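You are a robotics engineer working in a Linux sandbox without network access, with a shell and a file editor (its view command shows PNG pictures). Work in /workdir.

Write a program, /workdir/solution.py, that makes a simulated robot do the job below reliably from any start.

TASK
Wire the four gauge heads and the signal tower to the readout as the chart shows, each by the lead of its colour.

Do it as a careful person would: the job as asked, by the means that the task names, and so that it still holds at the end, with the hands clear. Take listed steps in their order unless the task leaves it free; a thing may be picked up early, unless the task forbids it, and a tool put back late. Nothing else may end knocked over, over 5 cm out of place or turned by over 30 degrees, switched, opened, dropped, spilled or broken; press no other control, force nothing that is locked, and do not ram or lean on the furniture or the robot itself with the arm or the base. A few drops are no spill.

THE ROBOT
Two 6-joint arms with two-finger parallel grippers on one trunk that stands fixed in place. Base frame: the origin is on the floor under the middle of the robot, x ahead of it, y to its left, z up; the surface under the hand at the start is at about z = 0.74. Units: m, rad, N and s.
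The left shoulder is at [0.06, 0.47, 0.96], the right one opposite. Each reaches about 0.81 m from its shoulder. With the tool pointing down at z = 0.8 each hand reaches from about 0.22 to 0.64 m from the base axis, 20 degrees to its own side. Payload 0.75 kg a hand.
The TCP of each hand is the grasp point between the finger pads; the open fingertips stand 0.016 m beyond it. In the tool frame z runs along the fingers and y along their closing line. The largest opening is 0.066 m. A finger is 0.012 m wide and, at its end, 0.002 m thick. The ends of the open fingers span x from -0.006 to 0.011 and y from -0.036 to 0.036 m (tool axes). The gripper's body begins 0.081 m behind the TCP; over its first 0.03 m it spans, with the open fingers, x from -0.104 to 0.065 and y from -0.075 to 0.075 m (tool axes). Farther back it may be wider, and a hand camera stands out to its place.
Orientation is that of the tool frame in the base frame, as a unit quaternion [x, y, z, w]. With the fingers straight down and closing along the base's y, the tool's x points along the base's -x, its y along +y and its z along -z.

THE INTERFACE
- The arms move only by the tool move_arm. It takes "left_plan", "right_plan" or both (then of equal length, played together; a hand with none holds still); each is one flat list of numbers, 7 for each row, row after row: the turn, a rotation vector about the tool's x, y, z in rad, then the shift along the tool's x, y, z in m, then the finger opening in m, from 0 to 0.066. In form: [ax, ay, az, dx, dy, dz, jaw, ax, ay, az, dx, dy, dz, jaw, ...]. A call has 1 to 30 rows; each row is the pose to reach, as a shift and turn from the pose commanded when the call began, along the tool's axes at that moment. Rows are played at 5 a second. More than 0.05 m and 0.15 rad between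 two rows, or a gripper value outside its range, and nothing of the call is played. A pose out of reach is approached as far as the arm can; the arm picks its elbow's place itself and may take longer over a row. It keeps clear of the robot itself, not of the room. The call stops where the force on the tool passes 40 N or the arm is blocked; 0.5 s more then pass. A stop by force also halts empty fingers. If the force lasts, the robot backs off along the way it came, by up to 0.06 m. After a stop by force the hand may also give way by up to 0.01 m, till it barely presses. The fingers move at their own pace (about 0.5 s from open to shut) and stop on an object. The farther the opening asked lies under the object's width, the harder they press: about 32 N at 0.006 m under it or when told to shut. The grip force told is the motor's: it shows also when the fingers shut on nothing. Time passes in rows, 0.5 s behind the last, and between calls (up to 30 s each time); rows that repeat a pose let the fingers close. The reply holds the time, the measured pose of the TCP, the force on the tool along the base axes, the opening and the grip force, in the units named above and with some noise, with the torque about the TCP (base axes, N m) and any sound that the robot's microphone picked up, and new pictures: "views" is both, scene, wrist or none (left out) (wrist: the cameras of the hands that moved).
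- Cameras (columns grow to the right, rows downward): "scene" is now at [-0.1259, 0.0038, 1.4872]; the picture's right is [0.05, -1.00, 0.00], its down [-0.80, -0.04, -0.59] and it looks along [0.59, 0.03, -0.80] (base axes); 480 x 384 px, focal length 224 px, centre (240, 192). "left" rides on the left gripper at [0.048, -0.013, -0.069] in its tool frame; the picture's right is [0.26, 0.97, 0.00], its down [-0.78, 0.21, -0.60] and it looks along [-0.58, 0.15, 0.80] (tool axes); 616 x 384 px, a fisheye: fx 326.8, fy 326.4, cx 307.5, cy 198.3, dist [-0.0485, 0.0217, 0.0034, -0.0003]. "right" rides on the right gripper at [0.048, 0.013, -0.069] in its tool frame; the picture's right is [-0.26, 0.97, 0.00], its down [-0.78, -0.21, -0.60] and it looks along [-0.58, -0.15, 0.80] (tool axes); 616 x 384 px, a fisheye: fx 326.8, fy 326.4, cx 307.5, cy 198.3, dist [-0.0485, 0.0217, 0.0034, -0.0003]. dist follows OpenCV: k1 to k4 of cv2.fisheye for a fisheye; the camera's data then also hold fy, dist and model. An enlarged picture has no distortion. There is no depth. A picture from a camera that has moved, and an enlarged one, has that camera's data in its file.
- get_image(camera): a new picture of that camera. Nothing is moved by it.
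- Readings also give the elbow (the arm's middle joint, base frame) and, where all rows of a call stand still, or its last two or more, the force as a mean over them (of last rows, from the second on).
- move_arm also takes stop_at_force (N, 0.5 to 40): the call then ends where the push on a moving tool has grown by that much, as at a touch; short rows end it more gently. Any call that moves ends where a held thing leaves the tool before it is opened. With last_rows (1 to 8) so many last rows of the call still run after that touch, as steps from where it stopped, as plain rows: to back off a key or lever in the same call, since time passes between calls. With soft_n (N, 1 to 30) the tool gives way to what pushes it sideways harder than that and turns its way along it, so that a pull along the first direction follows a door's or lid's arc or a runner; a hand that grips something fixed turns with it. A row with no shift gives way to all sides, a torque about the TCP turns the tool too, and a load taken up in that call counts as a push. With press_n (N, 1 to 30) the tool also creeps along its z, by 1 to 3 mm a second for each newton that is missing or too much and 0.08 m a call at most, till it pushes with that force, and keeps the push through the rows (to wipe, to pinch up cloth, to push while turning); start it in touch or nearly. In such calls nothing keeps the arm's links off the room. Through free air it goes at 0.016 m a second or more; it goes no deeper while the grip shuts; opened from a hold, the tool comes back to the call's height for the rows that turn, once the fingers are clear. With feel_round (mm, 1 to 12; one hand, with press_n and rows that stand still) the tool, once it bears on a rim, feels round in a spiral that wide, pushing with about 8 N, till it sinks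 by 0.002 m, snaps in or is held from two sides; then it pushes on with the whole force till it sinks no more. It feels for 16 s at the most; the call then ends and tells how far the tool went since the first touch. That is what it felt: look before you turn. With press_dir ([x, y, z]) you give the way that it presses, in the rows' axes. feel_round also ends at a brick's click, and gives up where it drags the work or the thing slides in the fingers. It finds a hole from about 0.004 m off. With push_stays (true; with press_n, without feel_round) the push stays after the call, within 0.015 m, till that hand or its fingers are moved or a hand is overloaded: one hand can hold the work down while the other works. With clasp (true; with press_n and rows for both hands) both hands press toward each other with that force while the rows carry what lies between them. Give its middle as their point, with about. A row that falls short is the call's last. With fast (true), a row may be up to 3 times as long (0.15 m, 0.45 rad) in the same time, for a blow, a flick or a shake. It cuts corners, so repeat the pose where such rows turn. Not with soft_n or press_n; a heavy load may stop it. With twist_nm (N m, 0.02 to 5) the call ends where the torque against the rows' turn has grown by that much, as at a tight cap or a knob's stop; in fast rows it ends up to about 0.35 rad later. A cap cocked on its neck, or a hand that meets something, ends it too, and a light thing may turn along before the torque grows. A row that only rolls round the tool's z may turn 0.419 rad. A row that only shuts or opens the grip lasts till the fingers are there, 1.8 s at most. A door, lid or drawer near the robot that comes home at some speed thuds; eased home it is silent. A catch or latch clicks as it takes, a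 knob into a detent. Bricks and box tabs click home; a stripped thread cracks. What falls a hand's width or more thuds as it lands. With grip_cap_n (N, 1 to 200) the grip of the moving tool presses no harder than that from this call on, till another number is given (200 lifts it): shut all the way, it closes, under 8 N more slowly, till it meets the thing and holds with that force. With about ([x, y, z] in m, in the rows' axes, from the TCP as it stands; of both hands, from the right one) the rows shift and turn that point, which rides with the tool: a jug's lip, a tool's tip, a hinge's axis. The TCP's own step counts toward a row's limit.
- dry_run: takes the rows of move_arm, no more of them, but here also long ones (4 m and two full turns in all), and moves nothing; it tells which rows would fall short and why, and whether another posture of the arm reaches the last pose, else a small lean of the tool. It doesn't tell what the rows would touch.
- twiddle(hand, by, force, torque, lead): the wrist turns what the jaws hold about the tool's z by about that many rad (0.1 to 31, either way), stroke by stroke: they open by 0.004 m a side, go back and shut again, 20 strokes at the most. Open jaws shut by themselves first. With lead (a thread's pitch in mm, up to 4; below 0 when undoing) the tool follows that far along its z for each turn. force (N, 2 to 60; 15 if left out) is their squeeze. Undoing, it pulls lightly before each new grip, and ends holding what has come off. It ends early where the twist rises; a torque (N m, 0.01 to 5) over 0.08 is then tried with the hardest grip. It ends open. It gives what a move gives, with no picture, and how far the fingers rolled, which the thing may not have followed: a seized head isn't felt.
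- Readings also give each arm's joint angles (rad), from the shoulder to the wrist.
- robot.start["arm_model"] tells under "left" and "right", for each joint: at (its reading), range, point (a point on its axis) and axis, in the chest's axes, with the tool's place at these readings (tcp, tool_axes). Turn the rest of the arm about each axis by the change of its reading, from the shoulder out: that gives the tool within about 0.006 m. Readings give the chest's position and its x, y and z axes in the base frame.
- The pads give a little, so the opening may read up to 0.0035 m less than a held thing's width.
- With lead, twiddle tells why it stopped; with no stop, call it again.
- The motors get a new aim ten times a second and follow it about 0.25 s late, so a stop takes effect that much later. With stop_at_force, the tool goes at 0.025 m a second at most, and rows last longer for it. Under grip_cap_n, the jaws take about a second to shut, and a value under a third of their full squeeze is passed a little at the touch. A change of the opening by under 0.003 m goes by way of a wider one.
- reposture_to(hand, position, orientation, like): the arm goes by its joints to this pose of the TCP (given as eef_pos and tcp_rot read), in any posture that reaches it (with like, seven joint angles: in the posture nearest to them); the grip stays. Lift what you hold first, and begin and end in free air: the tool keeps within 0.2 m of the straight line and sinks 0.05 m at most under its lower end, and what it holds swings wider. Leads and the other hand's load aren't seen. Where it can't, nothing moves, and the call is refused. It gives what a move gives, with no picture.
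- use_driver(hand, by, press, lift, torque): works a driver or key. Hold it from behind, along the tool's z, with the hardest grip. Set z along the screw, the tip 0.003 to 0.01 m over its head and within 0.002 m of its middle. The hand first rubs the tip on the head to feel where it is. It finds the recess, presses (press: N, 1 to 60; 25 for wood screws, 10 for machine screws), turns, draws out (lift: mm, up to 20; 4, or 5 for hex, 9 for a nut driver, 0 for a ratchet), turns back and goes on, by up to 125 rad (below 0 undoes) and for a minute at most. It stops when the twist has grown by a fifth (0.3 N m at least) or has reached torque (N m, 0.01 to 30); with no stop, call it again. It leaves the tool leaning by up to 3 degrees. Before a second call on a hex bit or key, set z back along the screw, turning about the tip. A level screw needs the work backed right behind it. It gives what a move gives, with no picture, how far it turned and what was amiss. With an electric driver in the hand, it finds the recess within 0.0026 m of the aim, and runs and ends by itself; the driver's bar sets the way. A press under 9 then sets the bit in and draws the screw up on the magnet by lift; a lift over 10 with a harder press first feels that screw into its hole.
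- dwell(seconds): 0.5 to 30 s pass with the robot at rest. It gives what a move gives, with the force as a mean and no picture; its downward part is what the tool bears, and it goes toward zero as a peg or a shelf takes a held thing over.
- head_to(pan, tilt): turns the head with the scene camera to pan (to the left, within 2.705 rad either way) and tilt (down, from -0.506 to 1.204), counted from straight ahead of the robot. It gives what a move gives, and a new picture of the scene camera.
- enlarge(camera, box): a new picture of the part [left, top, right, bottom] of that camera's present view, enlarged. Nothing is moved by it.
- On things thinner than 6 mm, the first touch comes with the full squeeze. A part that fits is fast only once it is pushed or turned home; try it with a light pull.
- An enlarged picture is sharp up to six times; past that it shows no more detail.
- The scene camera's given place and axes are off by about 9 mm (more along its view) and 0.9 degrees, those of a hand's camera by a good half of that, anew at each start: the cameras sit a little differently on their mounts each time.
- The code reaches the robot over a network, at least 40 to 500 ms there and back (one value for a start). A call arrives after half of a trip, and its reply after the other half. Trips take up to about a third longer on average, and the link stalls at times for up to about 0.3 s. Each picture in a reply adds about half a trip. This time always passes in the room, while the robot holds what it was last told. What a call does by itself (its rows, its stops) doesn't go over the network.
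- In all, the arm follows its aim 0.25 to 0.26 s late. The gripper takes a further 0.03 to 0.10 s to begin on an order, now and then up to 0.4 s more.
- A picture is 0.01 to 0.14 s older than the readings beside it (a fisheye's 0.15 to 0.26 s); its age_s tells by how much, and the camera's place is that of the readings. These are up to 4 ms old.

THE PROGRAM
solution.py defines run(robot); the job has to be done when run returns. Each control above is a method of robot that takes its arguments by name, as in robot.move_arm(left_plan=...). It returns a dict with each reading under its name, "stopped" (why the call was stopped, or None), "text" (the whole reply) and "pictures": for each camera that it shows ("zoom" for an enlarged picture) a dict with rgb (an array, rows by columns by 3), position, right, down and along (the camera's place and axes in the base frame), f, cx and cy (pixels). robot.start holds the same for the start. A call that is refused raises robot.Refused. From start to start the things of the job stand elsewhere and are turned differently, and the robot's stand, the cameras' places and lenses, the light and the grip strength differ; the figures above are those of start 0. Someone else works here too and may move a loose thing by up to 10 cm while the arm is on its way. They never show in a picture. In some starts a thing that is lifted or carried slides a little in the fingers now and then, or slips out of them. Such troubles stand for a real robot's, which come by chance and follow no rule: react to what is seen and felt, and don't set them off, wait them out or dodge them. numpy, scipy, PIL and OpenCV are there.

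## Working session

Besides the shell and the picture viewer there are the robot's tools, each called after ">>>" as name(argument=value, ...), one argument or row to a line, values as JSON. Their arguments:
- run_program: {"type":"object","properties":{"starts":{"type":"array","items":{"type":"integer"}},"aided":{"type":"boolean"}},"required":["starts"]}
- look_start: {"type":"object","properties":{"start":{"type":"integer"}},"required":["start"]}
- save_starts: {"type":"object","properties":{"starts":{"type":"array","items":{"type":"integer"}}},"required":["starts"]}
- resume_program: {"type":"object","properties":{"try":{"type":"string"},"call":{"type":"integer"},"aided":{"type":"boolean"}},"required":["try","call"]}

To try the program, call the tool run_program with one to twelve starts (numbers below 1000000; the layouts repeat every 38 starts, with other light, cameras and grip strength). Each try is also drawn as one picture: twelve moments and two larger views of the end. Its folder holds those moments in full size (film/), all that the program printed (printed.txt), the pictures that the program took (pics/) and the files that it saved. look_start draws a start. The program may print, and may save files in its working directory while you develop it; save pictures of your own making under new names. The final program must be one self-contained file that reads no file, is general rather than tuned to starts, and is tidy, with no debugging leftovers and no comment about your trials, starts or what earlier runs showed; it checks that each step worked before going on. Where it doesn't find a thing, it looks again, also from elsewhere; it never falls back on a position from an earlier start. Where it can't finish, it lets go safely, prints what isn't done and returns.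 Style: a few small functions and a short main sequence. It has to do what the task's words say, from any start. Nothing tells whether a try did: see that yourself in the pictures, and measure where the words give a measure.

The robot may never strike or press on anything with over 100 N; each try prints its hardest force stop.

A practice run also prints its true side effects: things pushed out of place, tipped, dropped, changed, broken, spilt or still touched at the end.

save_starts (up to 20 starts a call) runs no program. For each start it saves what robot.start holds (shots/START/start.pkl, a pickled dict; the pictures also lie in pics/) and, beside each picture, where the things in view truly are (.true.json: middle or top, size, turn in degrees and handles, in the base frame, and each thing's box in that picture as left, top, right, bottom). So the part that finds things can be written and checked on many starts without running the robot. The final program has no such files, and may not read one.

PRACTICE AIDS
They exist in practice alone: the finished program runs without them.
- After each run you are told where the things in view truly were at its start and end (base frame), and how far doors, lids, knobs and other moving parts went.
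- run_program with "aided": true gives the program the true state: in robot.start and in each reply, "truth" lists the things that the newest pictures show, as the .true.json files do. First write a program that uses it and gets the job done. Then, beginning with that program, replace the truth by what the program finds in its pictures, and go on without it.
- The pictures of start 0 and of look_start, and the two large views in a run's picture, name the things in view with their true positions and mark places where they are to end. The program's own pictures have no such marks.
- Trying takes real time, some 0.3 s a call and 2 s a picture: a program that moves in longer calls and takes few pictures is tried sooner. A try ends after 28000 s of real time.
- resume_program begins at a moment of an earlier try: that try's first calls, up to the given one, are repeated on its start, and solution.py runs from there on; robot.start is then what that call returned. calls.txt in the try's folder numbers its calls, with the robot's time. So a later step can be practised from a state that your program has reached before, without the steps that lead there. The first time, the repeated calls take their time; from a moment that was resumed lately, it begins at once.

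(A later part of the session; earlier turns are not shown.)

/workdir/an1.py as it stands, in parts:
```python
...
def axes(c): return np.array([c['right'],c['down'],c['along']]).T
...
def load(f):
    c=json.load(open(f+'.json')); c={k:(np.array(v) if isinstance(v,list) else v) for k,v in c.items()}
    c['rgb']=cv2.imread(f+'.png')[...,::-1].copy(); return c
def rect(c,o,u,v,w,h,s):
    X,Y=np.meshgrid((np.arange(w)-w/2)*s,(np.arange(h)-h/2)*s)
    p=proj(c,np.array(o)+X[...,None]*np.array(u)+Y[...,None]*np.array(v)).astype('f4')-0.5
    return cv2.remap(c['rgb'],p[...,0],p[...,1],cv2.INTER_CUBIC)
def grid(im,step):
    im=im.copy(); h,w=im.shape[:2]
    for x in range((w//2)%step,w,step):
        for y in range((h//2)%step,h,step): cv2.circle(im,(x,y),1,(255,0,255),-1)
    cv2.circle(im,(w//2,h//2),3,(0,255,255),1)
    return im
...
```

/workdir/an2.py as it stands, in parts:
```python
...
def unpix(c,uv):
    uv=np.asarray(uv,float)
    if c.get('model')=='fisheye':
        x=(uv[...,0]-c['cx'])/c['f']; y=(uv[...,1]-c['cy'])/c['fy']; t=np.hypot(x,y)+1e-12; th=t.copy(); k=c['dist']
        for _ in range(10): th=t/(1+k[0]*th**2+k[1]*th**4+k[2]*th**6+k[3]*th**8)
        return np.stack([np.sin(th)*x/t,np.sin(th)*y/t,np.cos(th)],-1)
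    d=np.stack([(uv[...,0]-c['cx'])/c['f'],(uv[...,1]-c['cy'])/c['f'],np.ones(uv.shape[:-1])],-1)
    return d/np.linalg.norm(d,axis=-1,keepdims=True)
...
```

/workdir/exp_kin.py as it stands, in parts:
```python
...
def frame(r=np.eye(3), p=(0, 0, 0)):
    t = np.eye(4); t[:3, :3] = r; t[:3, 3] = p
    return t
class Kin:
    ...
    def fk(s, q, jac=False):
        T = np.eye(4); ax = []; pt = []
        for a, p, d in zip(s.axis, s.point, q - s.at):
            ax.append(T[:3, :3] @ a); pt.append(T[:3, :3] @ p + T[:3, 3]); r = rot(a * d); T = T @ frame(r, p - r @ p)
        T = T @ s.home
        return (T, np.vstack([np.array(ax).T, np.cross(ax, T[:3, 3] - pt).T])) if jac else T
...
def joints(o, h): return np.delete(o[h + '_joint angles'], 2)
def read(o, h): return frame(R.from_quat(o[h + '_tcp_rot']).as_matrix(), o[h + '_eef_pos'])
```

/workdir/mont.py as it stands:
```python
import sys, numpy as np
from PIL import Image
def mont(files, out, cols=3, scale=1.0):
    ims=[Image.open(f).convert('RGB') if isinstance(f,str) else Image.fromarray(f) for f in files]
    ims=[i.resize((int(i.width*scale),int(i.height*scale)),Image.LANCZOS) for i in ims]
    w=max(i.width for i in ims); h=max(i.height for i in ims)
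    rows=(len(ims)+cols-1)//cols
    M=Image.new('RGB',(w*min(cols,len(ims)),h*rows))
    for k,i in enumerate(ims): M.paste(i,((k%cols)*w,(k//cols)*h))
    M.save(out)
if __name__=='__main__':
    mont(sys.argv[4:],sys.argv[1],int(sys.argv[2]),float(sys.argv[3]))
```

>>> run_program(
  starts=[1,2,4,5,6,8,9,11],
  aided=true,
)

```text
start 1: the program ran to its end; ended at 60 s after 33 calls; force stops 0; side effects: none; picture: runs/011_start1/film.png
truly, at the start (base frame, m): blue lead middle [0.376, 0.026, 0.743]; blue plug middle [0.28, 0.122, 0.747], turned -149.0 degrees; blue plug middle [0.316, 0.148, 0.747], turned 46.0 degrees; yellow lead middle [0.475, 0.397, 0.743]; yellow plug middle [0.429, 0.268, 0.747], turned -6.0 degrees; yellow plug middle [0.472, 0.26, 0.747], turned 167.0 degrees; green lead middle [0.27, -0.335, 0.743]; green plug middle [0.313, -0.206, 0.747], turned -26.0 degrees; green plug middle [0.352, -0.227, 0.747], turned -26.0 degrees; red lead middle [0.479, 0.017, 0.743]; red plug middle [0.415, 0.137, 0.747], turned -168.0 degrees; red plug middle [0.457, 0.151, 0.747], turned -169.0 degrees; black lead middle [0.402, -0.241, 0.743]; black plug middle [0.41, -0.105, 0.747], turned 161.0 degrees; black plug middle [0.453, -0.115, 0.747], turned -5.0 degrees; flatness head middle [0.555, -0.249, 0.81], turned -87.0 degrees
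truly, at the end (base frame, m): blue lead middle [0.376, 0.026, 0.743]; blue plug middle [0.28, 0.122, 0.747], turned -149.0 degrees; blue plug middle [0.316, 0.148, 0.747], turned 46.0 degrees; yellow lead middle [0.475, 0.397, 0.743]; yellow plug middle [0.429, 0.268, 0.747], turned -6.0 degrees; yellow plug middle [0.472, 0.26, 0.747], turned 167.0 degrees; green lead middle [0.27, -0.335, 0.743]; green plug middle [0.313, -0.206, 0.747], turned -26.0 degrees; green plug middle [0.352, -0.227, 0.747], turned -26.0 degrees; red lead middle [0.479, 0.017, 0.743]; red plug middle [0.415, 0.137, 0.747], turned -168.0 degrees; red plug middle [0.457, 0.151, 0.747], turned -169.0 degrees; black lead middle [0.402, -0.241, 0.743]; black plug middle [0.41, -0.105, 0.747], turned 161.0 degrees; black plug middle [0.453, -0.115, 0.747], turned -5.0 degrees; signal tower middle [0.589, -0.364, 0.814], turned -104.0 degrees

start 2: the program ran to its end; ended at 54 s after 33 calls; force stops 0; side effects: none; picture: runs/011_start2/film.png
truly, at the start (base frame, m): blue lead middle [0.222, -0.018, 0.743]; blue plug middle [0.215, 0.118, 0.747], turned 165.0 degrees; blue plug middle [0.258, 0.113, 0.747], turned 20.0 degrees; yellow lead middle [0.238, 0.379, 0.743]; yellow plug middle [0.239, 0.243, 0.747], turned 15.0 degrees; yellow plug middle [0.282, 0.25, 0.747], turned -173.0 degrees; green lead middle [0.25, -0.214, 0.744]; green plug middle [0.226, -0.079, 0.747], turned 2.0 degrees; green plug middle [0.269, -0.081, 0.747], turned -5.0 degrees; red lead middle [0.411, 0.168, 0.743]; red plug middle [0.408, 0.271, 0.747], turned -146.0 degrees; red plug middle [0.443, 0.297, 0.747], turned -160.0 degrees; black lead middle [0.294, -0.183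, 0.743]; black plug middle [0.338, -0.055, 0.747], turned -17.0 degrees; black plug middle [0.377, -0.075, 0.747], turned -7.0 degrees; runout head middle [0.469, -0.092, 0.787], turned -93.0 degrees
truly, at the end (base frame, m): blue lead middle [0.222, -0.018, 0.743]; blue plug middle [0.215, 0.118, 0.747], turned 165.0 degrees; blue plug middle [0.258, 0.113, 0.747], turned 20.0 degrees; yellow lead middle [0.238, 0.379, 0.743]; yellow plug middle [0.239, 0.243, 0.747], turned 15.0 degrees; yellow plug middle [0.282, 0.25, 0.747], turned -173.0 degrees; green lead middle [0.25, -0.214, 0.744]; green plug middle [0.226, -0.079, 0.747], turned 2.0 degrees; green plug middle [0.269, -0.081, 0.747], turned -5.0 degrees; red lead middle [0.411, 0.168, 0.743]; red plug middle [0.408, 0.271, 0.747], turned -146.0 degrees; red plug middle [0.443, 0.297, 0.747], turned -160.0 degrees; black lead middle [0.294, -0.183, 0.743]; black plug middle [0.338, -0.055, 0.747], turned -17.0 degrees; black plug middle [0.377, -0.075, 0.747], turned -7.0 degrees; thickness head middle [0.456, 0.489, 0.815], turned -71.0 degrees

start 4: the program ran to its end; ended at 53 s after 33 calls; force stops 0; side effects: none; picture: runs/011_start4/film.png
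truly, at the start (base frame, m): blue lead middle [0.364, -0.033, 0.744]; blue plug middle [0.289, 0.085, 0.747], turned 23.0 degrees; blue plug middle [0.335, 0.095, 0.747], turned 29.0 degrees; yellow lead middle [0.443, 0.411, 0.743]; yellow plug middle [0.37, 0.295, 0.747], turned -18.0 degrees; yellow plug middle [0.41, 0.278, 0.747], turned 154.0 degrees; green lead middle [0.369, -0.272, 0.744]; green plug middle [0.286, -0.163, 0.747], turned 27.0 degrees; green plug middle [0.324, -0.143, 0.747], turned 29.0 degrees; red lead middle [0.386, 0.036, 0.743]; red plug middle [0.37, 0.172, 0.747], turned 173.0 degrees; red plug middle [0.414, 0.17, 0.747], turned 173.0 degrees; black lead middle [0.385, -0.28, 0.745]; black plug middle [0.408, -0.14, 0.747], turned 164.0 degrees; black plug middle [0.445, -0.166, 0.747], turned -11.0 degrees; gauge readout middle [0.541, 0.063, 0.8], turned -87.0 degrees
truly, at the end (base frame, m): blue lead middle [0.364, -0.033, 0.744]; blue plug middle [0.289, 0.085, 0.747], turned 23.0 degrees; blue plug middle [0.335, 0.095, 0.747], turned 29.0 degrees; yellow lead middle [0.443, 0.411, 0.743]; yellow plug middle [0.37, 0.295, 0.747], turned -18.0 degrees; yellow plug middle [0.41, 0.278, 0.747], turned 154.0 degrees; green lead middle [0.369, -0.272, 0.744]; green plug middle [0.286, -0.163, 0.747], turned 27.0 degrees; green plug middle [0.324, -0.143, 0.747], turned 29.0 degrees; red lead middle [0.386, 0.036, 0.743]; red plug middle [0.37, 0.172, 0.747], turned 173.0 degrees; red plug middle [0.414, 0.17, 0.747], turned 173.0 degrees; black lead middle [0.385, -0.28, 0.745]; black plug middle [0.408, -0.14, 0.747], turned 164.0 degrees; black plug middle [0.445, -0.166, 0.747], turned -11.0 degrees; thickness head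 middle [0.556, 0.424, 0.815], turned -83.0 degrees

start 5: the program ran to its end; ended at 62 s after 33 calls; force stops 0; side effects: none; picture: runs/011_start5/film.png
truly, at the start (base frame, m): blue lead middle [0.363, 0.071, 0.743]; blue plug middle [0.303, 0.193, 0.747], turned -168.0 degrees; blue plug middle [0.344, 0.206, 0.747], turned 28.0 degrees; yellow lead middle [0.429, 0.336, 0.743]; yellow plug middle [0.404, 0.208, 0.747], turned -11.0 degrees; yellow plug middle [0.446, 0.198, 0.747], turned 165.0 degrees; green lead middle [0.348, -0.351, 0.743]; green plug middle [0.298, -0.225, 0.747], turned -172.0 degrees; green plug middle [0.341, -0.216, 0.747], turned 18.0 degrees; red lead middle [0.333, -0.112, 0.743]; red plug middle [0.387, 0.013, 0.747], turned 141.0 degrees; red plug middle [0.424, -0.011, 0.747], turned 140.0 degrees; black lead middle [0.463, -0.323, 0.743]; black plug middle [0.419, -0.195, 0.747], turned -175.0 degrees; black plug middle [0.462, -0.187, 0.747], turned 16.0 degrees; gauge readout middle [0.539, 0.015, 0.8], turned -87.0 degrees
truly, at the end (base frame, m): blue lead middle [0.363, 0.071, 0.743]; blue plug middle [0.303, 0.193, 0.747], turned -168.0 degrees; blue plug middle [0.344, 0.206, 0.747], turned 28.0 degrees; yellow lead middle [0.429, 0.336, 0.743]; yellow plug middle [0.404, 0.208, 0.747], turned -11.0 degrees; yellow plug middle [0.446, 0.198, 0.747], turned 165.0 degrees; green lead middle [0.348, -0.351, 0.743]; green plug middle [0.298, -0.225, 0.747], turned -172.0 degrees; green plug middle [0.341, -0.216, 0.747], turned 18.0 degrees; red lead middle [0.333, -0.112, 0.743]; red plug middle [0.387, 0.013, 0.747], turned 141.0 degrees; red plug middle [0.424, -0.011, 0.747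], turned 140.0 degrees; black lead middle [0.463, -0.323, 0.743]; black plug middle [0.419, -0.195, 0.747], turned -175.0 degrees; black plug middle [0.462, -0.187, 0.747], turned 16.0 degrees; thickness head middle [0.511, 0.351, 0.815], turned -76.0 degrees

start 6: the program ran to its end; ended at 69 s after 33 calls; force stops 0; side effects: none; picture: runs/011_start6/film.png
truly, at the start (base frame, m): blue lead middle [0.335, 0.042, 0.748]; blue plug middle [0.274, 0.162, 0.747], turned -163.0 degrees; blue plug middle [0.315, 0.175, 0.747], turned 22.0 degrees; yellow lead middle [0.47, 0.373, 0.743]; yellow plug middle [0.381, 0.27, 0.747], turned -27.0 degrees; yellow plug middle [0.418, 0.247, 0.747], turned 145.0 degrees; green lead middle [0.38, -0.321, 0.744]; green plug middle [0.299, -0.213, 0.748], turned -125.0 degrees; green plug middle [0.336, -0.191, 0.748], turned -122.0 degrees; red lead middle [0.311, -0.087, 0.743]; red plug middle [0.373, 0.034, 0.747], turned 138.0 degrees; red plug middle [0.409, 0.007, 0.747], turned 117.0 degrees; black lead middle [0.347, -0.3, 0.744]; black plug middle [0.412, -0.181, 0.747], turned -36.0 degrees; black plug middle [0.446, -0.207, 0.747], turned -39.0 degrees; gauge readout middle [0.531, 0.004, 0.8], turned -94.0 degrees
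truly, at the end (base frame, m): blue lead middle [0.335, 0.042, 0.748]; blue plug middle [0.274, 0.162, 0.747], turned -163.0 degrees; blue plug middle [0.315, 0.175, 0.747], turned 22.0 degrees; yellow lead middle [0.47, 0.373, 0.743]; yellow plug middle [0.381, 0.27, 0.747], turned -27.0 degrees; yellow plug middle [0.418, 0.247, 0.747], turned 145.0 degrees; green lead middle [0.38, -0.321, 0.744]; green plug middle [0.299, -0.213, 0.748], turned -125.0 degrees; green plug middle [0.336, -0.191, 0.748], turned -122.0 degrees; red lead middle [0.311, -0.087, 0.743]; red plug middle [0.373, 0.034, 0.747], turned 138.0 degrees; red plug middle [0.409, 0.007, 0.747], turned 117.0 degrees; black lead middle [0.347, -0.3, 0.744]; black plug middle [0.412, -0.181, 0.747], turned -36.0 degrees; black plug middle [0.446, -0.207, 0.747], turned -39.0 degrees; signal tower middle [0.55, -0.418, 0.814], turned -107.0 degrees

start 8: the program ran to its end; ended at 52 s after 33 calls; force stops 0; side effects: none; picture: runs/011_start8/film.png
truly, at the start (base frame, m): blue lead middle [0.272, -0.139, 0.743]; blue plug middle [0.272, -0.003, 0.747], turned 166.0 degrees; blue plug middle [0.315, -0.01, 0.747], turned 2.0 degrees; yellow lead middle [0.35, 0.224, 0.743]; yellow plug middle [0.404, 0.099, 0.747], turned 38.0 degrees; yellow plug middle [0.441, 0.122, 0.747], turned -150.0 degrees; green lead middle [0.328, -0.4, 0.743]; green plug middle [0.309, -0.266, 0.747], turned 179.0 degrees; green plug middle [0.351, -0.266, 0.747], turned 6.0 degrees; red lead middle [0.423, -0.123, 0.743]; red plug middle [0.43, 0.013, 0.747], turned 162.0 degrees; red plug middle [0.473, 0.004, 0.747], turned 161.0 degrees; black lead middle [0.401, -0.449,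 0.743]; black plug middle [0.388, -0.313, 0.747], turned 138.0 degrees; black plug middle [0.433, -0.317, 0.747], turned 2.0 degrees; bore head middle [0.545, 0.126, 0.797], turned -64.0 degrees
truly, at the end (base frame, m): blue lead middle [0.272, -0.139, 0.743]; blue plug middle [0.272, -0.003, 0.747], turned 166.0 degrees; blue plug middle [0.315, -0.01, 0.747], turned 2.0 degrees; yellow lead middle [0.35, 0.224, 0.743]; yellow plug middle [0.404, 0.099, 0.747], turned 38.0 degrees; yellow plug middle [0.441, 0.122, 0.747], turned -150.0 degrees; green lead middle [0.328, -0.4, 0.743]; green plug middle [0.309, -0.266, 0.747], turned 179.0 degrees; green plug middle [0.351, -0.266, 0.747], turned 6.0 degrees; red lead middle [0.423, -0.123, 0.743]; red plug middle [0.43, 0.013, 0.747], turned 162.0 degrees; red plug middle [0.473, 0.004, 0.747], turned 161.0 degrees; black lead middle [0.401, -0.449, 0.743]; black plug middle [0.388, -0.313, 0.747], turned 138.0 degrees; black plug middle [0.433, -0.317, 0.747], turned 2.0 degrees; flatness head middle [0.5, -0.403, 0.81], turned -89.0 degrees

start 9: the program ran to its end; ended at 64 s after 33 calls; force stops 0; side effects: none; picture: runs/011_start9/film.png
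truly, at the start (base frame, m): blue lead middle [0.34, 0.073, 0.743]; blue plug middle [0.333, 0.209, 0.747], turned 169.0 degrees; blue plug middle [0.377, 0.204, 0.747], turned 5.0 degrees; yellow lead middle [0.467, 0.463, 0.743]; yellow plug middle [0.439, 0.334, 0.747], turned -10.0 degrees; yellow plug middle [0.481, 0.325, 0.747], turned 166.0 degrees; green lead middle [0.376, -0.218, 0.743]; green plug middle [0.346, -0.085, 0.747], turned 179.0 degrees; green plug middle [0.389, -0.082, 0.747], turned 9.0 degrees; red lead middle [0.45, 0.003, 0.743]; red plug middle [0.441, 0.14, 0.747], turned 154.0 degrees; red plug middle [0.481, 0.122, 0.747], turned 119.0 degrees; black lead middle [0.501, -0.247, 0.743]; black plug middle [0.436, -0.127, 0.747], turned -167.0 degrees; black plug middle [0.477, -0.113, 0.747], turned 25.0 degrees; runout head middle [0.574, -0.095, 0.787], turned -100.0 degrees
truly, at the end (base frame, m): blue lead middle [0.34, 0.073, 0.743]; blue plug middle [0.333, 0.209, 0.747], turned 169.0 degrees; blue plug middle [0.377, 0.204, 0.747], turned 5.0 degrees; yellow lead middle [0.467, 0.463, 0.743]; yellow plug middle [0.439, 0.334, 0.747], turned -10.0 degrees; yellow plug middle [0.481, 0.325, 0.747], turned 166.0 degrees; green lead middle [0.376, -0.218, 0.743]; green plug middle [0.346, -0.085, 0.747], turned 179.0 degrees; green plug middle [0.389, -0.082, 0.747], turned 9.0 degrees; red lead middle [0.45, 0.003, 0.743]; red plug middle [0.441, 0.14, 0.747], turned 154.0 degrees; red plug middle [0.481, 0.122, 0.747], turned 119.0 degrees; black lead middle [0.501, -0.247, 0.743]; black plug middle [0.436, -0.127, 0.747], turned -167.0 degrees; black plug middle [0.477, -0.113, 0.747], turned 25.0 degrees; thickness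 head middle [0.575, 0.469, 0.815], turned -65.0 degrees

start 11: the program ran to its end; ended at 55 s after 33 calls; force stops 0; side effects: none; picture: runs/011_start11/film.png
truly, at the start (base frame, m): blue lead middle [0.411, 0.091, 0.743]; blue plug middle [0.345, 0.21, 0.747], turned -165.0 degrees; blue plug middle [0.386, 0.225, 0.747], turned 31.0 degrees; yellow lead middle [0.51, 0.511, 0.743]; yellow plug middle [0.455, 0.386, 0.747], turned -9.0 degrees; yellow plug middle [0.497, 0.375, 0.747], turned 163.0 degrees; green lead middle [0.44, -0.261, 0.744]; green plug middle [0.369, -0.157, 0.747], turned 23.0 degrees; green plug middle [0.399, -0.123, 0.747], turned 20.0 degrees; red lead middle [0.51, 0.138, 0.743]; red plug middle [0.473, 0.269, 0.747], turned -179.0 degrees; red plug middle [0.516, 0.274, 0.747], turned 180.0 degrees; black lead middle [0.475, -0.249, 0.745]; black plug middle [0.456, -0.115, 0.747], turned 173.0 degrees; black plug middle [0.504, -0.114, 0.747], turned 178.0 degrees; gauge readout middle [0.623, 0.113, 0.8], turned -95.0 degrees
truly, at the end (base frame, m): blue lead middle [0.411, 0.091, 0.743]; blue plug middle [0.345, 0.21, 0.747], turned -165.0 degrees; blue plug middle [0.386, 0.225, 0.747], turned 31.0 degrees; yellow lead middle [0.51, 0.511, 0.743]; yellow plug middle [0.455, 0.386, 0.747], turned -9.0 degrees; yellow plug middle [0.497, 0.375, 0.747], turned 163.0 degrees; green lead middle [0.44, -0.261, 0.744]; green plug middle [0.369, -0.157, 0.747], turned 23.0 degrees; green plug middle [0.399, -0.123, 0.747], turned 20.0 degrees; red lead middle [0.51, 0.138, 0.743]; red plug middle [0.473, 0.269, 0.747], turned -179.0 degrees; red plug middle [0.516, 0.274, 0.747], turned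 180.0 degrees; black lead middle [0.475, -0.249, 0.745]; black plug middle [0.456, -0.115, 0.747], turned 173.0 degrees; black plug middle [0.504, -0.114, 0.747], turned 178.0 degrees; thickness head middle [0.649, 0.458, 0.815], turned -108.0 degrees
```

```bash
cd /workdir; python3 -c "
import pickle,glob
from mont import mont
ims=[]
for r in sorted(glob.glob('runs/011_*')):
    L=pickle.load(open(r+'/log.pkl','rb')); s=[o for k,h,t,o in L if k=='survey'][0]; ims.append(s['rgb']); print(r,s['rgb'].shape,s['position'],s['f'],L[0][3]['chest position'],L[0][3]['arm_model']['left']['point'][0])
mont(ims[:6],'tmp/m.png',2,0.45)
"
```

```text
runs/011_start1 (1152, 1920, 3) [-0.1192  0.      1.4847] 1287.5 [0.0001, 0.0001, 0.96] [0.06, 0.47, -0.048]
runs/011_start11 (1152, 1920, 3) [-1.2350e-01  1.0000e-04  1.4901e+00] 1226.9 [0.0001, 0.0, 0.9601] [0.06, 0.47, -0.048]
runs/011_start2 (1152, 1920, 3) [-0.1236  0.      1.4899] 1194.8 [0.0001, -0.0, 0.9602] [0.06, 0.47, -0.048]
runs/011_start4 (1152, 1920, 3) [-0.1237  0.      1.4898] 1318.7 [0.0001, -0.0, 0.9599] [0.06, 0.47, -0.048]
runs/011_start5 (1152, 1920, 3) [-0.1234  0.      1.4901] 1165.5 [0.0001, -0.0, 0.9601] [0.06, 0.47, -0.048]
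runs/011_start6 (1152, 1920, 3) [-1.236e-01 -1.000e-04  1.490e+00] 1315.0 [0.0001, -0.0001, 0.96] [0.06, 0.47, -0.048]
runs/011_start8 (1152, 1920, 3) [-0.1237  0.      1.4899] 1184.5 [0.0, 0.0001, 0.96] [0.06, 0.47, -0.0481]
runs/011_start9 (1152, 1920, 3) [-1.235e-01 -1.000e-04  1.490e+00] 1444.9 [-0.0001, -0.0002, 0.9601] [0.06, 0.47, -0.048]
```

View /workdir/tmp/m.png

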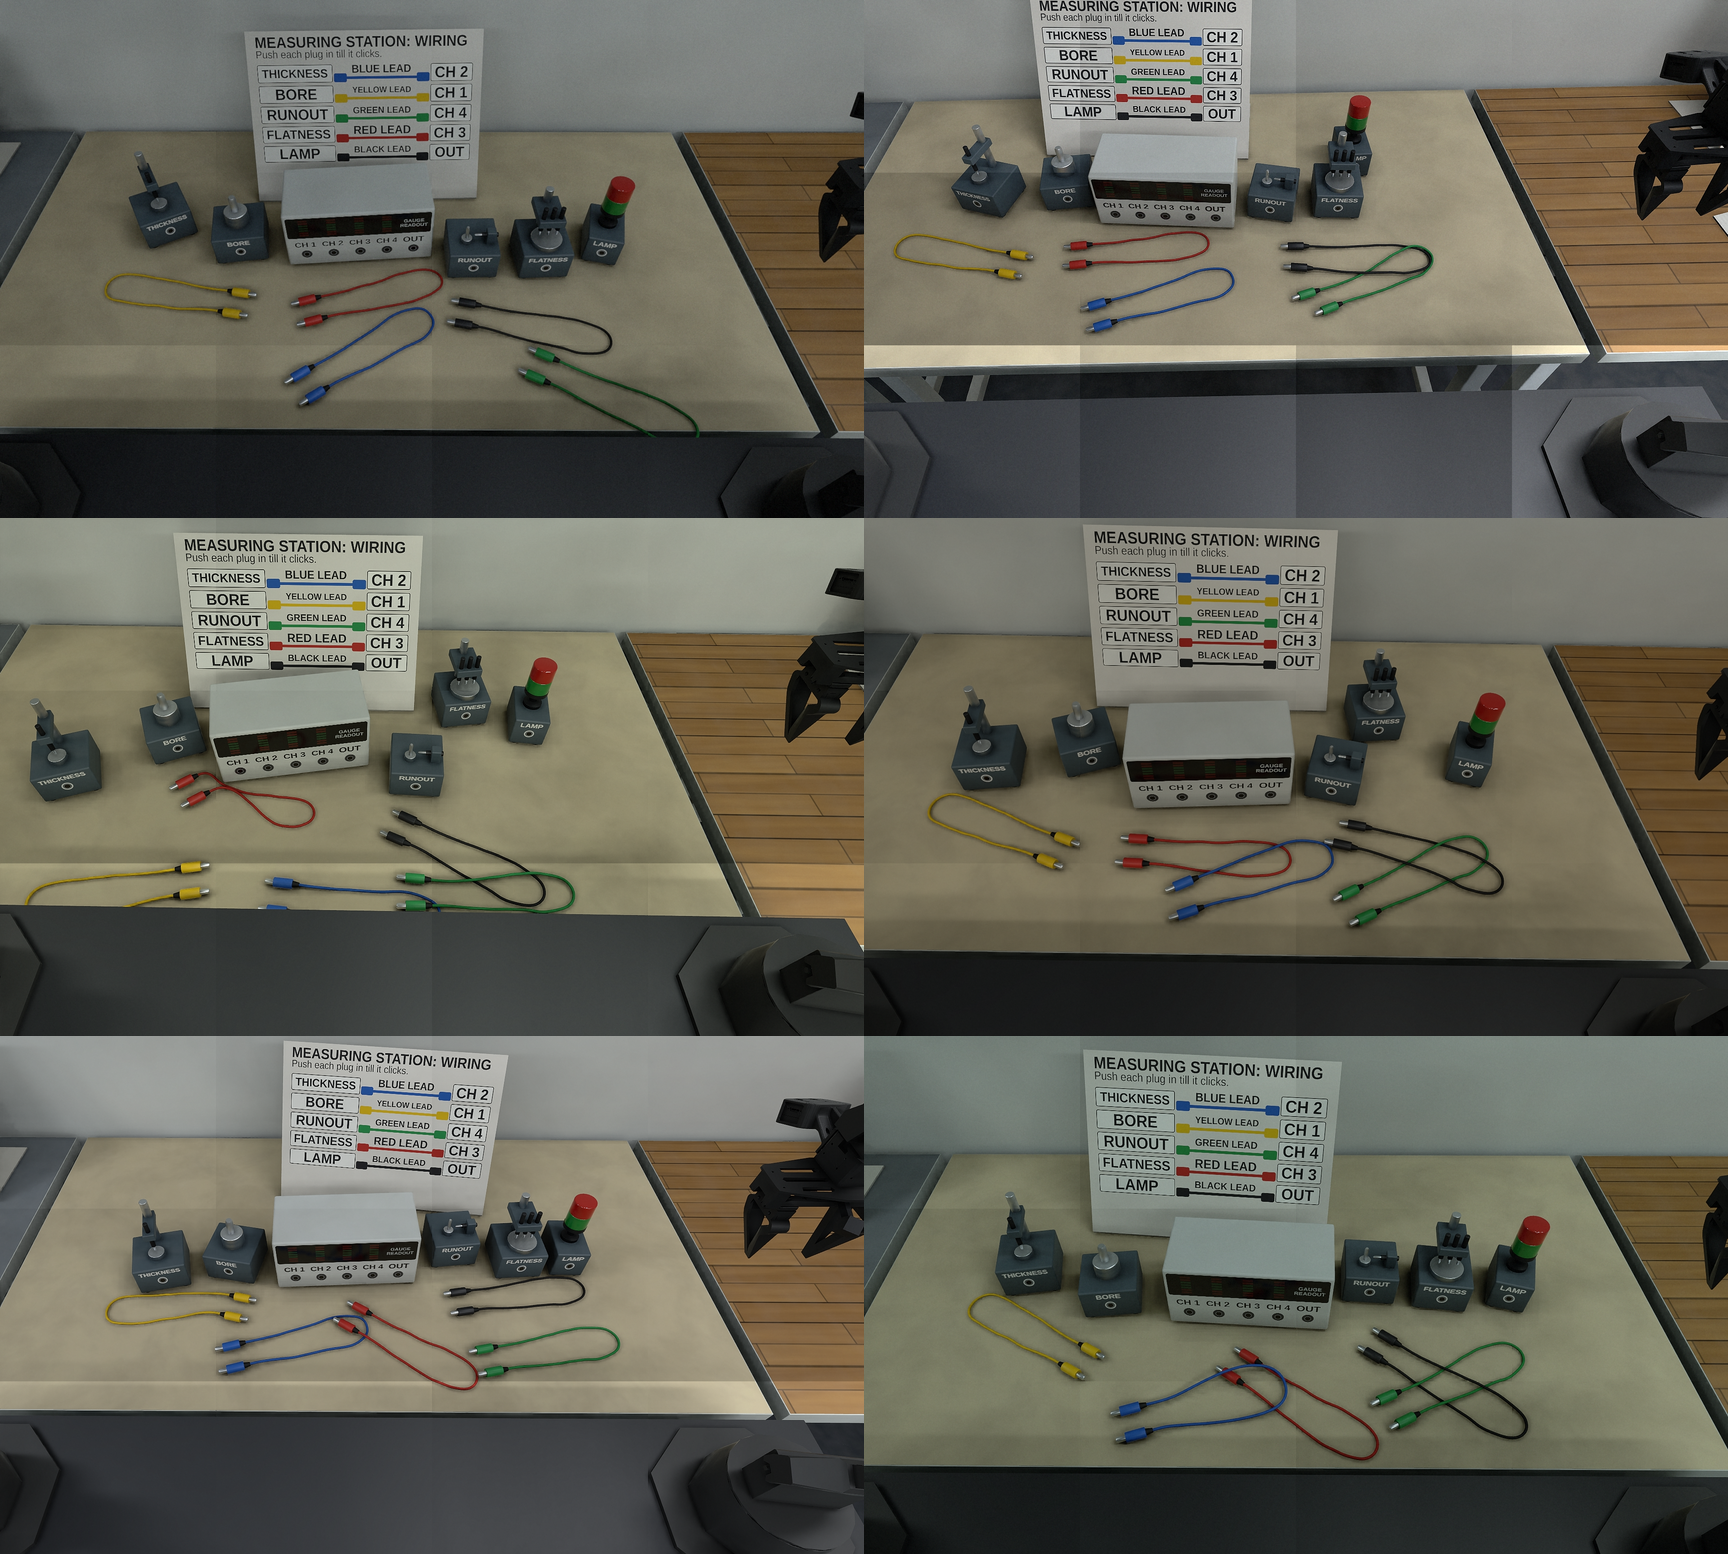

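```bash
cd /workdir; cat > an5.py <<'EOF'
from an2 import *
exec(open('exp_kin.py').read())
st=pickle.load(open('shots/0/start.pkl','rb'))
K={h:Kin(st['arm_model'][h],st['chest position']) for h in ('left','right')}
cal={'right':([0.5,-0.1,-0.7,-1.3,2.1,4.7],[4,-1,-7],[4.8,2.3,.3]),'left':([1.6,.3,.1,-6.3,0,-.2],[0,-6,-3],[-3,1.6,.4])}
def true(o,h): return frame(p=np.array(cal[h][1])/1000)@K[h].fk(joints(o,h)+np.radians(cal[h][0]))
def cam(o,h,c):
    T=true(o,h)@frame(p=np.array(cal[h][2])/1000)@np.linalg.inv(read(o,h))@frame(axes(c),c['position'])
    return {**c,'position':T[:3,3],'right':T[:3,0],'down':T[:3,1],'along':T[:3,2]}
L=[l for l in pickle.load(open('runs/004_start0/log.pkl','rb')) if l[0]=='right']; ims=[]
for (_,_,o,z),ax in zip(L,(0,1)):
    c=cam(o,'right',z['pictures']['zoom']); T=true(o,'left')
    im=rect(c,T[:3,3]-0.1*T[:3,2],T[:3,ax],T[:3,2],560,560,0.0005); ims.append(grid((255*(im/255)**0.6).astype('u1'),20))
cv2.imwrite('tmp/m.png',np.hstack(ims)[...,::-1])
# fingertip corners
import glob
for r in sorted(glob.glob('runs/011_*'))+glob.glob('runs/005_*'):
    L=pickle.load(open(r+'/log.pkl','rb')); row=[]
    for h in ('left','right'):
        os=[o for k,hh,t,o in L if t=='cal' and hh==h]; c=os[0]['pictures'][h]
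        g=np.max([cv2.GaussianBlur(o['pictures'][h]['rgb'].mean(2),(0,0),.7) for o in os],0); M=np.linalg.inv(read(os[0],h))@frame(axes(c),c['position'])
        m=g<0.6*np.median(g[:80]); m[:60]=0; ys,xs=np.nonzero(m); d=unpix(c,np.stack([xs,ys],1)+.5)@M[:3,:3].T; d/=d[:,2:]
        y=d[:,1]*0.085+M[1,3]; cs=[d[np.argmax(np.where(sg*y>0,d[:,0]*0.085-0.5*sg*y,-9))] for sg in (1,-1)]
        z=0.0659/(cs[0][1]-cs[1][1]); row+=list((M[:3,3]+z*(cs[0]+cs[1])/2)*1000)
    print(r,np.round(row,1))
EOF
python3 an5.py
```

```text
runs/011_start1 [15.3  0.9 13.6  8.7  8.3 16.6]
runs/011_start11 [12.4 -2.2  9.3  5.2  6.3 14.6]
runs/011_start2 [11.1 -2.5 14.7  6.9 -1.8 14.3]
runs/011_start4 [ 8.2 -7.1 13.7  9.2 -2.9 19.5]
runs/011_start5 [18.3 -0.3 10.  10.6 -0.  14.1]
runs/011_start6 [ 8.5 -1.2 12.3  1.6 -0.5 19.3]
runs/011_start8 [16.9 -7.8  6.3  8.3 -5.9 19.4]
runs/011_start9 [ 8.5  1.2 22.4  8.   2.2 18.8]
runs/005_start3 [ 6.2  0.7 15.5 14.2 -0.2 11.9]
runs/005_start0 [10.7 -5.9 14.1  2.3 -0.8 16.3]
```

View /workdir/tmp/m.png

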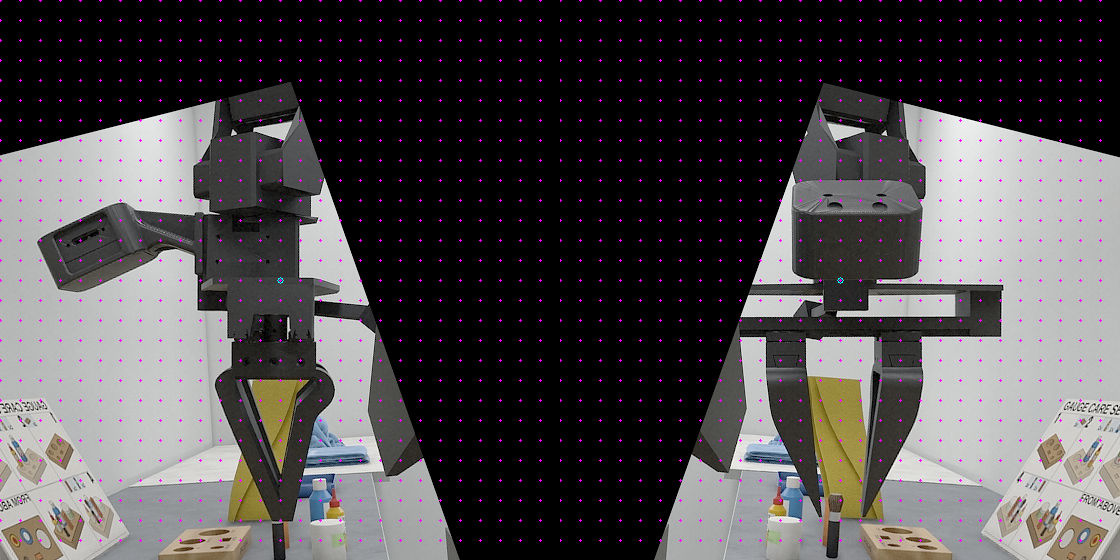

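```bash
cd /workdir; cat > an6.py <<'EOF'
from an2 import *
ims=[]
for r in ('011_start5','011_start8','011_start1'):
    L=pickle.load(open('runs/'+r+'/log.pkl','rb')); h='left'
    os=[o for k,hh,t,o in L if t=='cal' and hh==h]
    g=np.max([cv2.GaussianBlur(o['pictures'][h]['rgb'].mean(2),(0,0),.7) for o in os],0); m=g<0.6*np.median(g[:80])
    ims.append(np.dstack([g,g,np.where(m,160,g)]).astype('u1'))
L=pickle.load(open('runs/011_start8/log.pkl','rb'))
ims+=[o['pictures'][hh]['rgb'] for k,hh,t,o in L if t=='cal'][:9]
mont(ims,'tmp/m.png',4,0.7)
# ring profiles
def prof(im,cx,cy,half,bright):
    g=cv2.GaussianBlur(im.mean(2),(0,0),.6).astype('f4'); sub=g[cy-half:cy+half,cx-half:cx+half]; t=(np.percentile(sub,97)+np.percentile(sub,10))/2
    cs,_=cv2.findContours(((sub>t) if bright else (sub<t)).astype('u1'),cv2.RETR_EXTERNAL,cv2.CHAIN_APPROX_NONE)
    c=max([c for c in cs if cv2.pointPolygonTest(c,(half,half),False)>0],key=cv2.contourArea); (x,y),(a,b),an=cv2.fitEllipse(c); a+=1;b+=1
    rr=np.arange(0.3,1.16,0.03)[:,None]; th=np.linspace(0,6.28,90); an=np.radians(an)
    u,v=rr*a/2*np.cos(th),rr*b/2*np.sin(th)
    p=np.median(cv2.remap(sub,(x+u*np.cos(an)-v*np.sin(an)).astype('f4'),(y+u*np.sin(an)+v*np.cos(an)).astype('f4'),1),1)
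    print(round(a),round(b),' '.join('%.2f:%d'%z for z in zip(rr[:,0],p)))
L=pickle.load(open('runs/007_start0/log.pkl','rb'))
im=[o for k,h,t,o in L if t=='30mm_side'][0]['pictures']['zoom']['rgb'][::-1,::-1]
prof(im,258,391,32,True); prof(im,103,411,40,False)
EOF
python3 an6.py
```

```text
23 54 0.30:44 0.33:44 0.36:44 0.39:45 0.42:46 0.45:47 0.48:54 0.51:67 0.54:67 0.57:68 0.60:65 0.63:60 0.66:59 0.69:66 0.72:77 0.75:93 0.78:106 0.81:114 0.84:119 0.87:119 0.90:117 0.93:111 0.96:100 0.99:85 1.02:69 1.05:56 1.08:49 1.11:45 1.14:45
33 85 0.30:30 0.33:34 0.36:38 0.39:39 0.42:41 0.45:48 0.48:55 0.51:50 0.54:50 0.57:53 0.60:54 0.63:55 0.66:54 0.69:54 0.72:53 0.75:50 0.78:49 0.81:49 0.84:50 0.87:51 0.90:51 0.93:53 0.96:60 0.99:77 1.02:99 1.05:112 1.08:119 1.11:120 1.14:120
```

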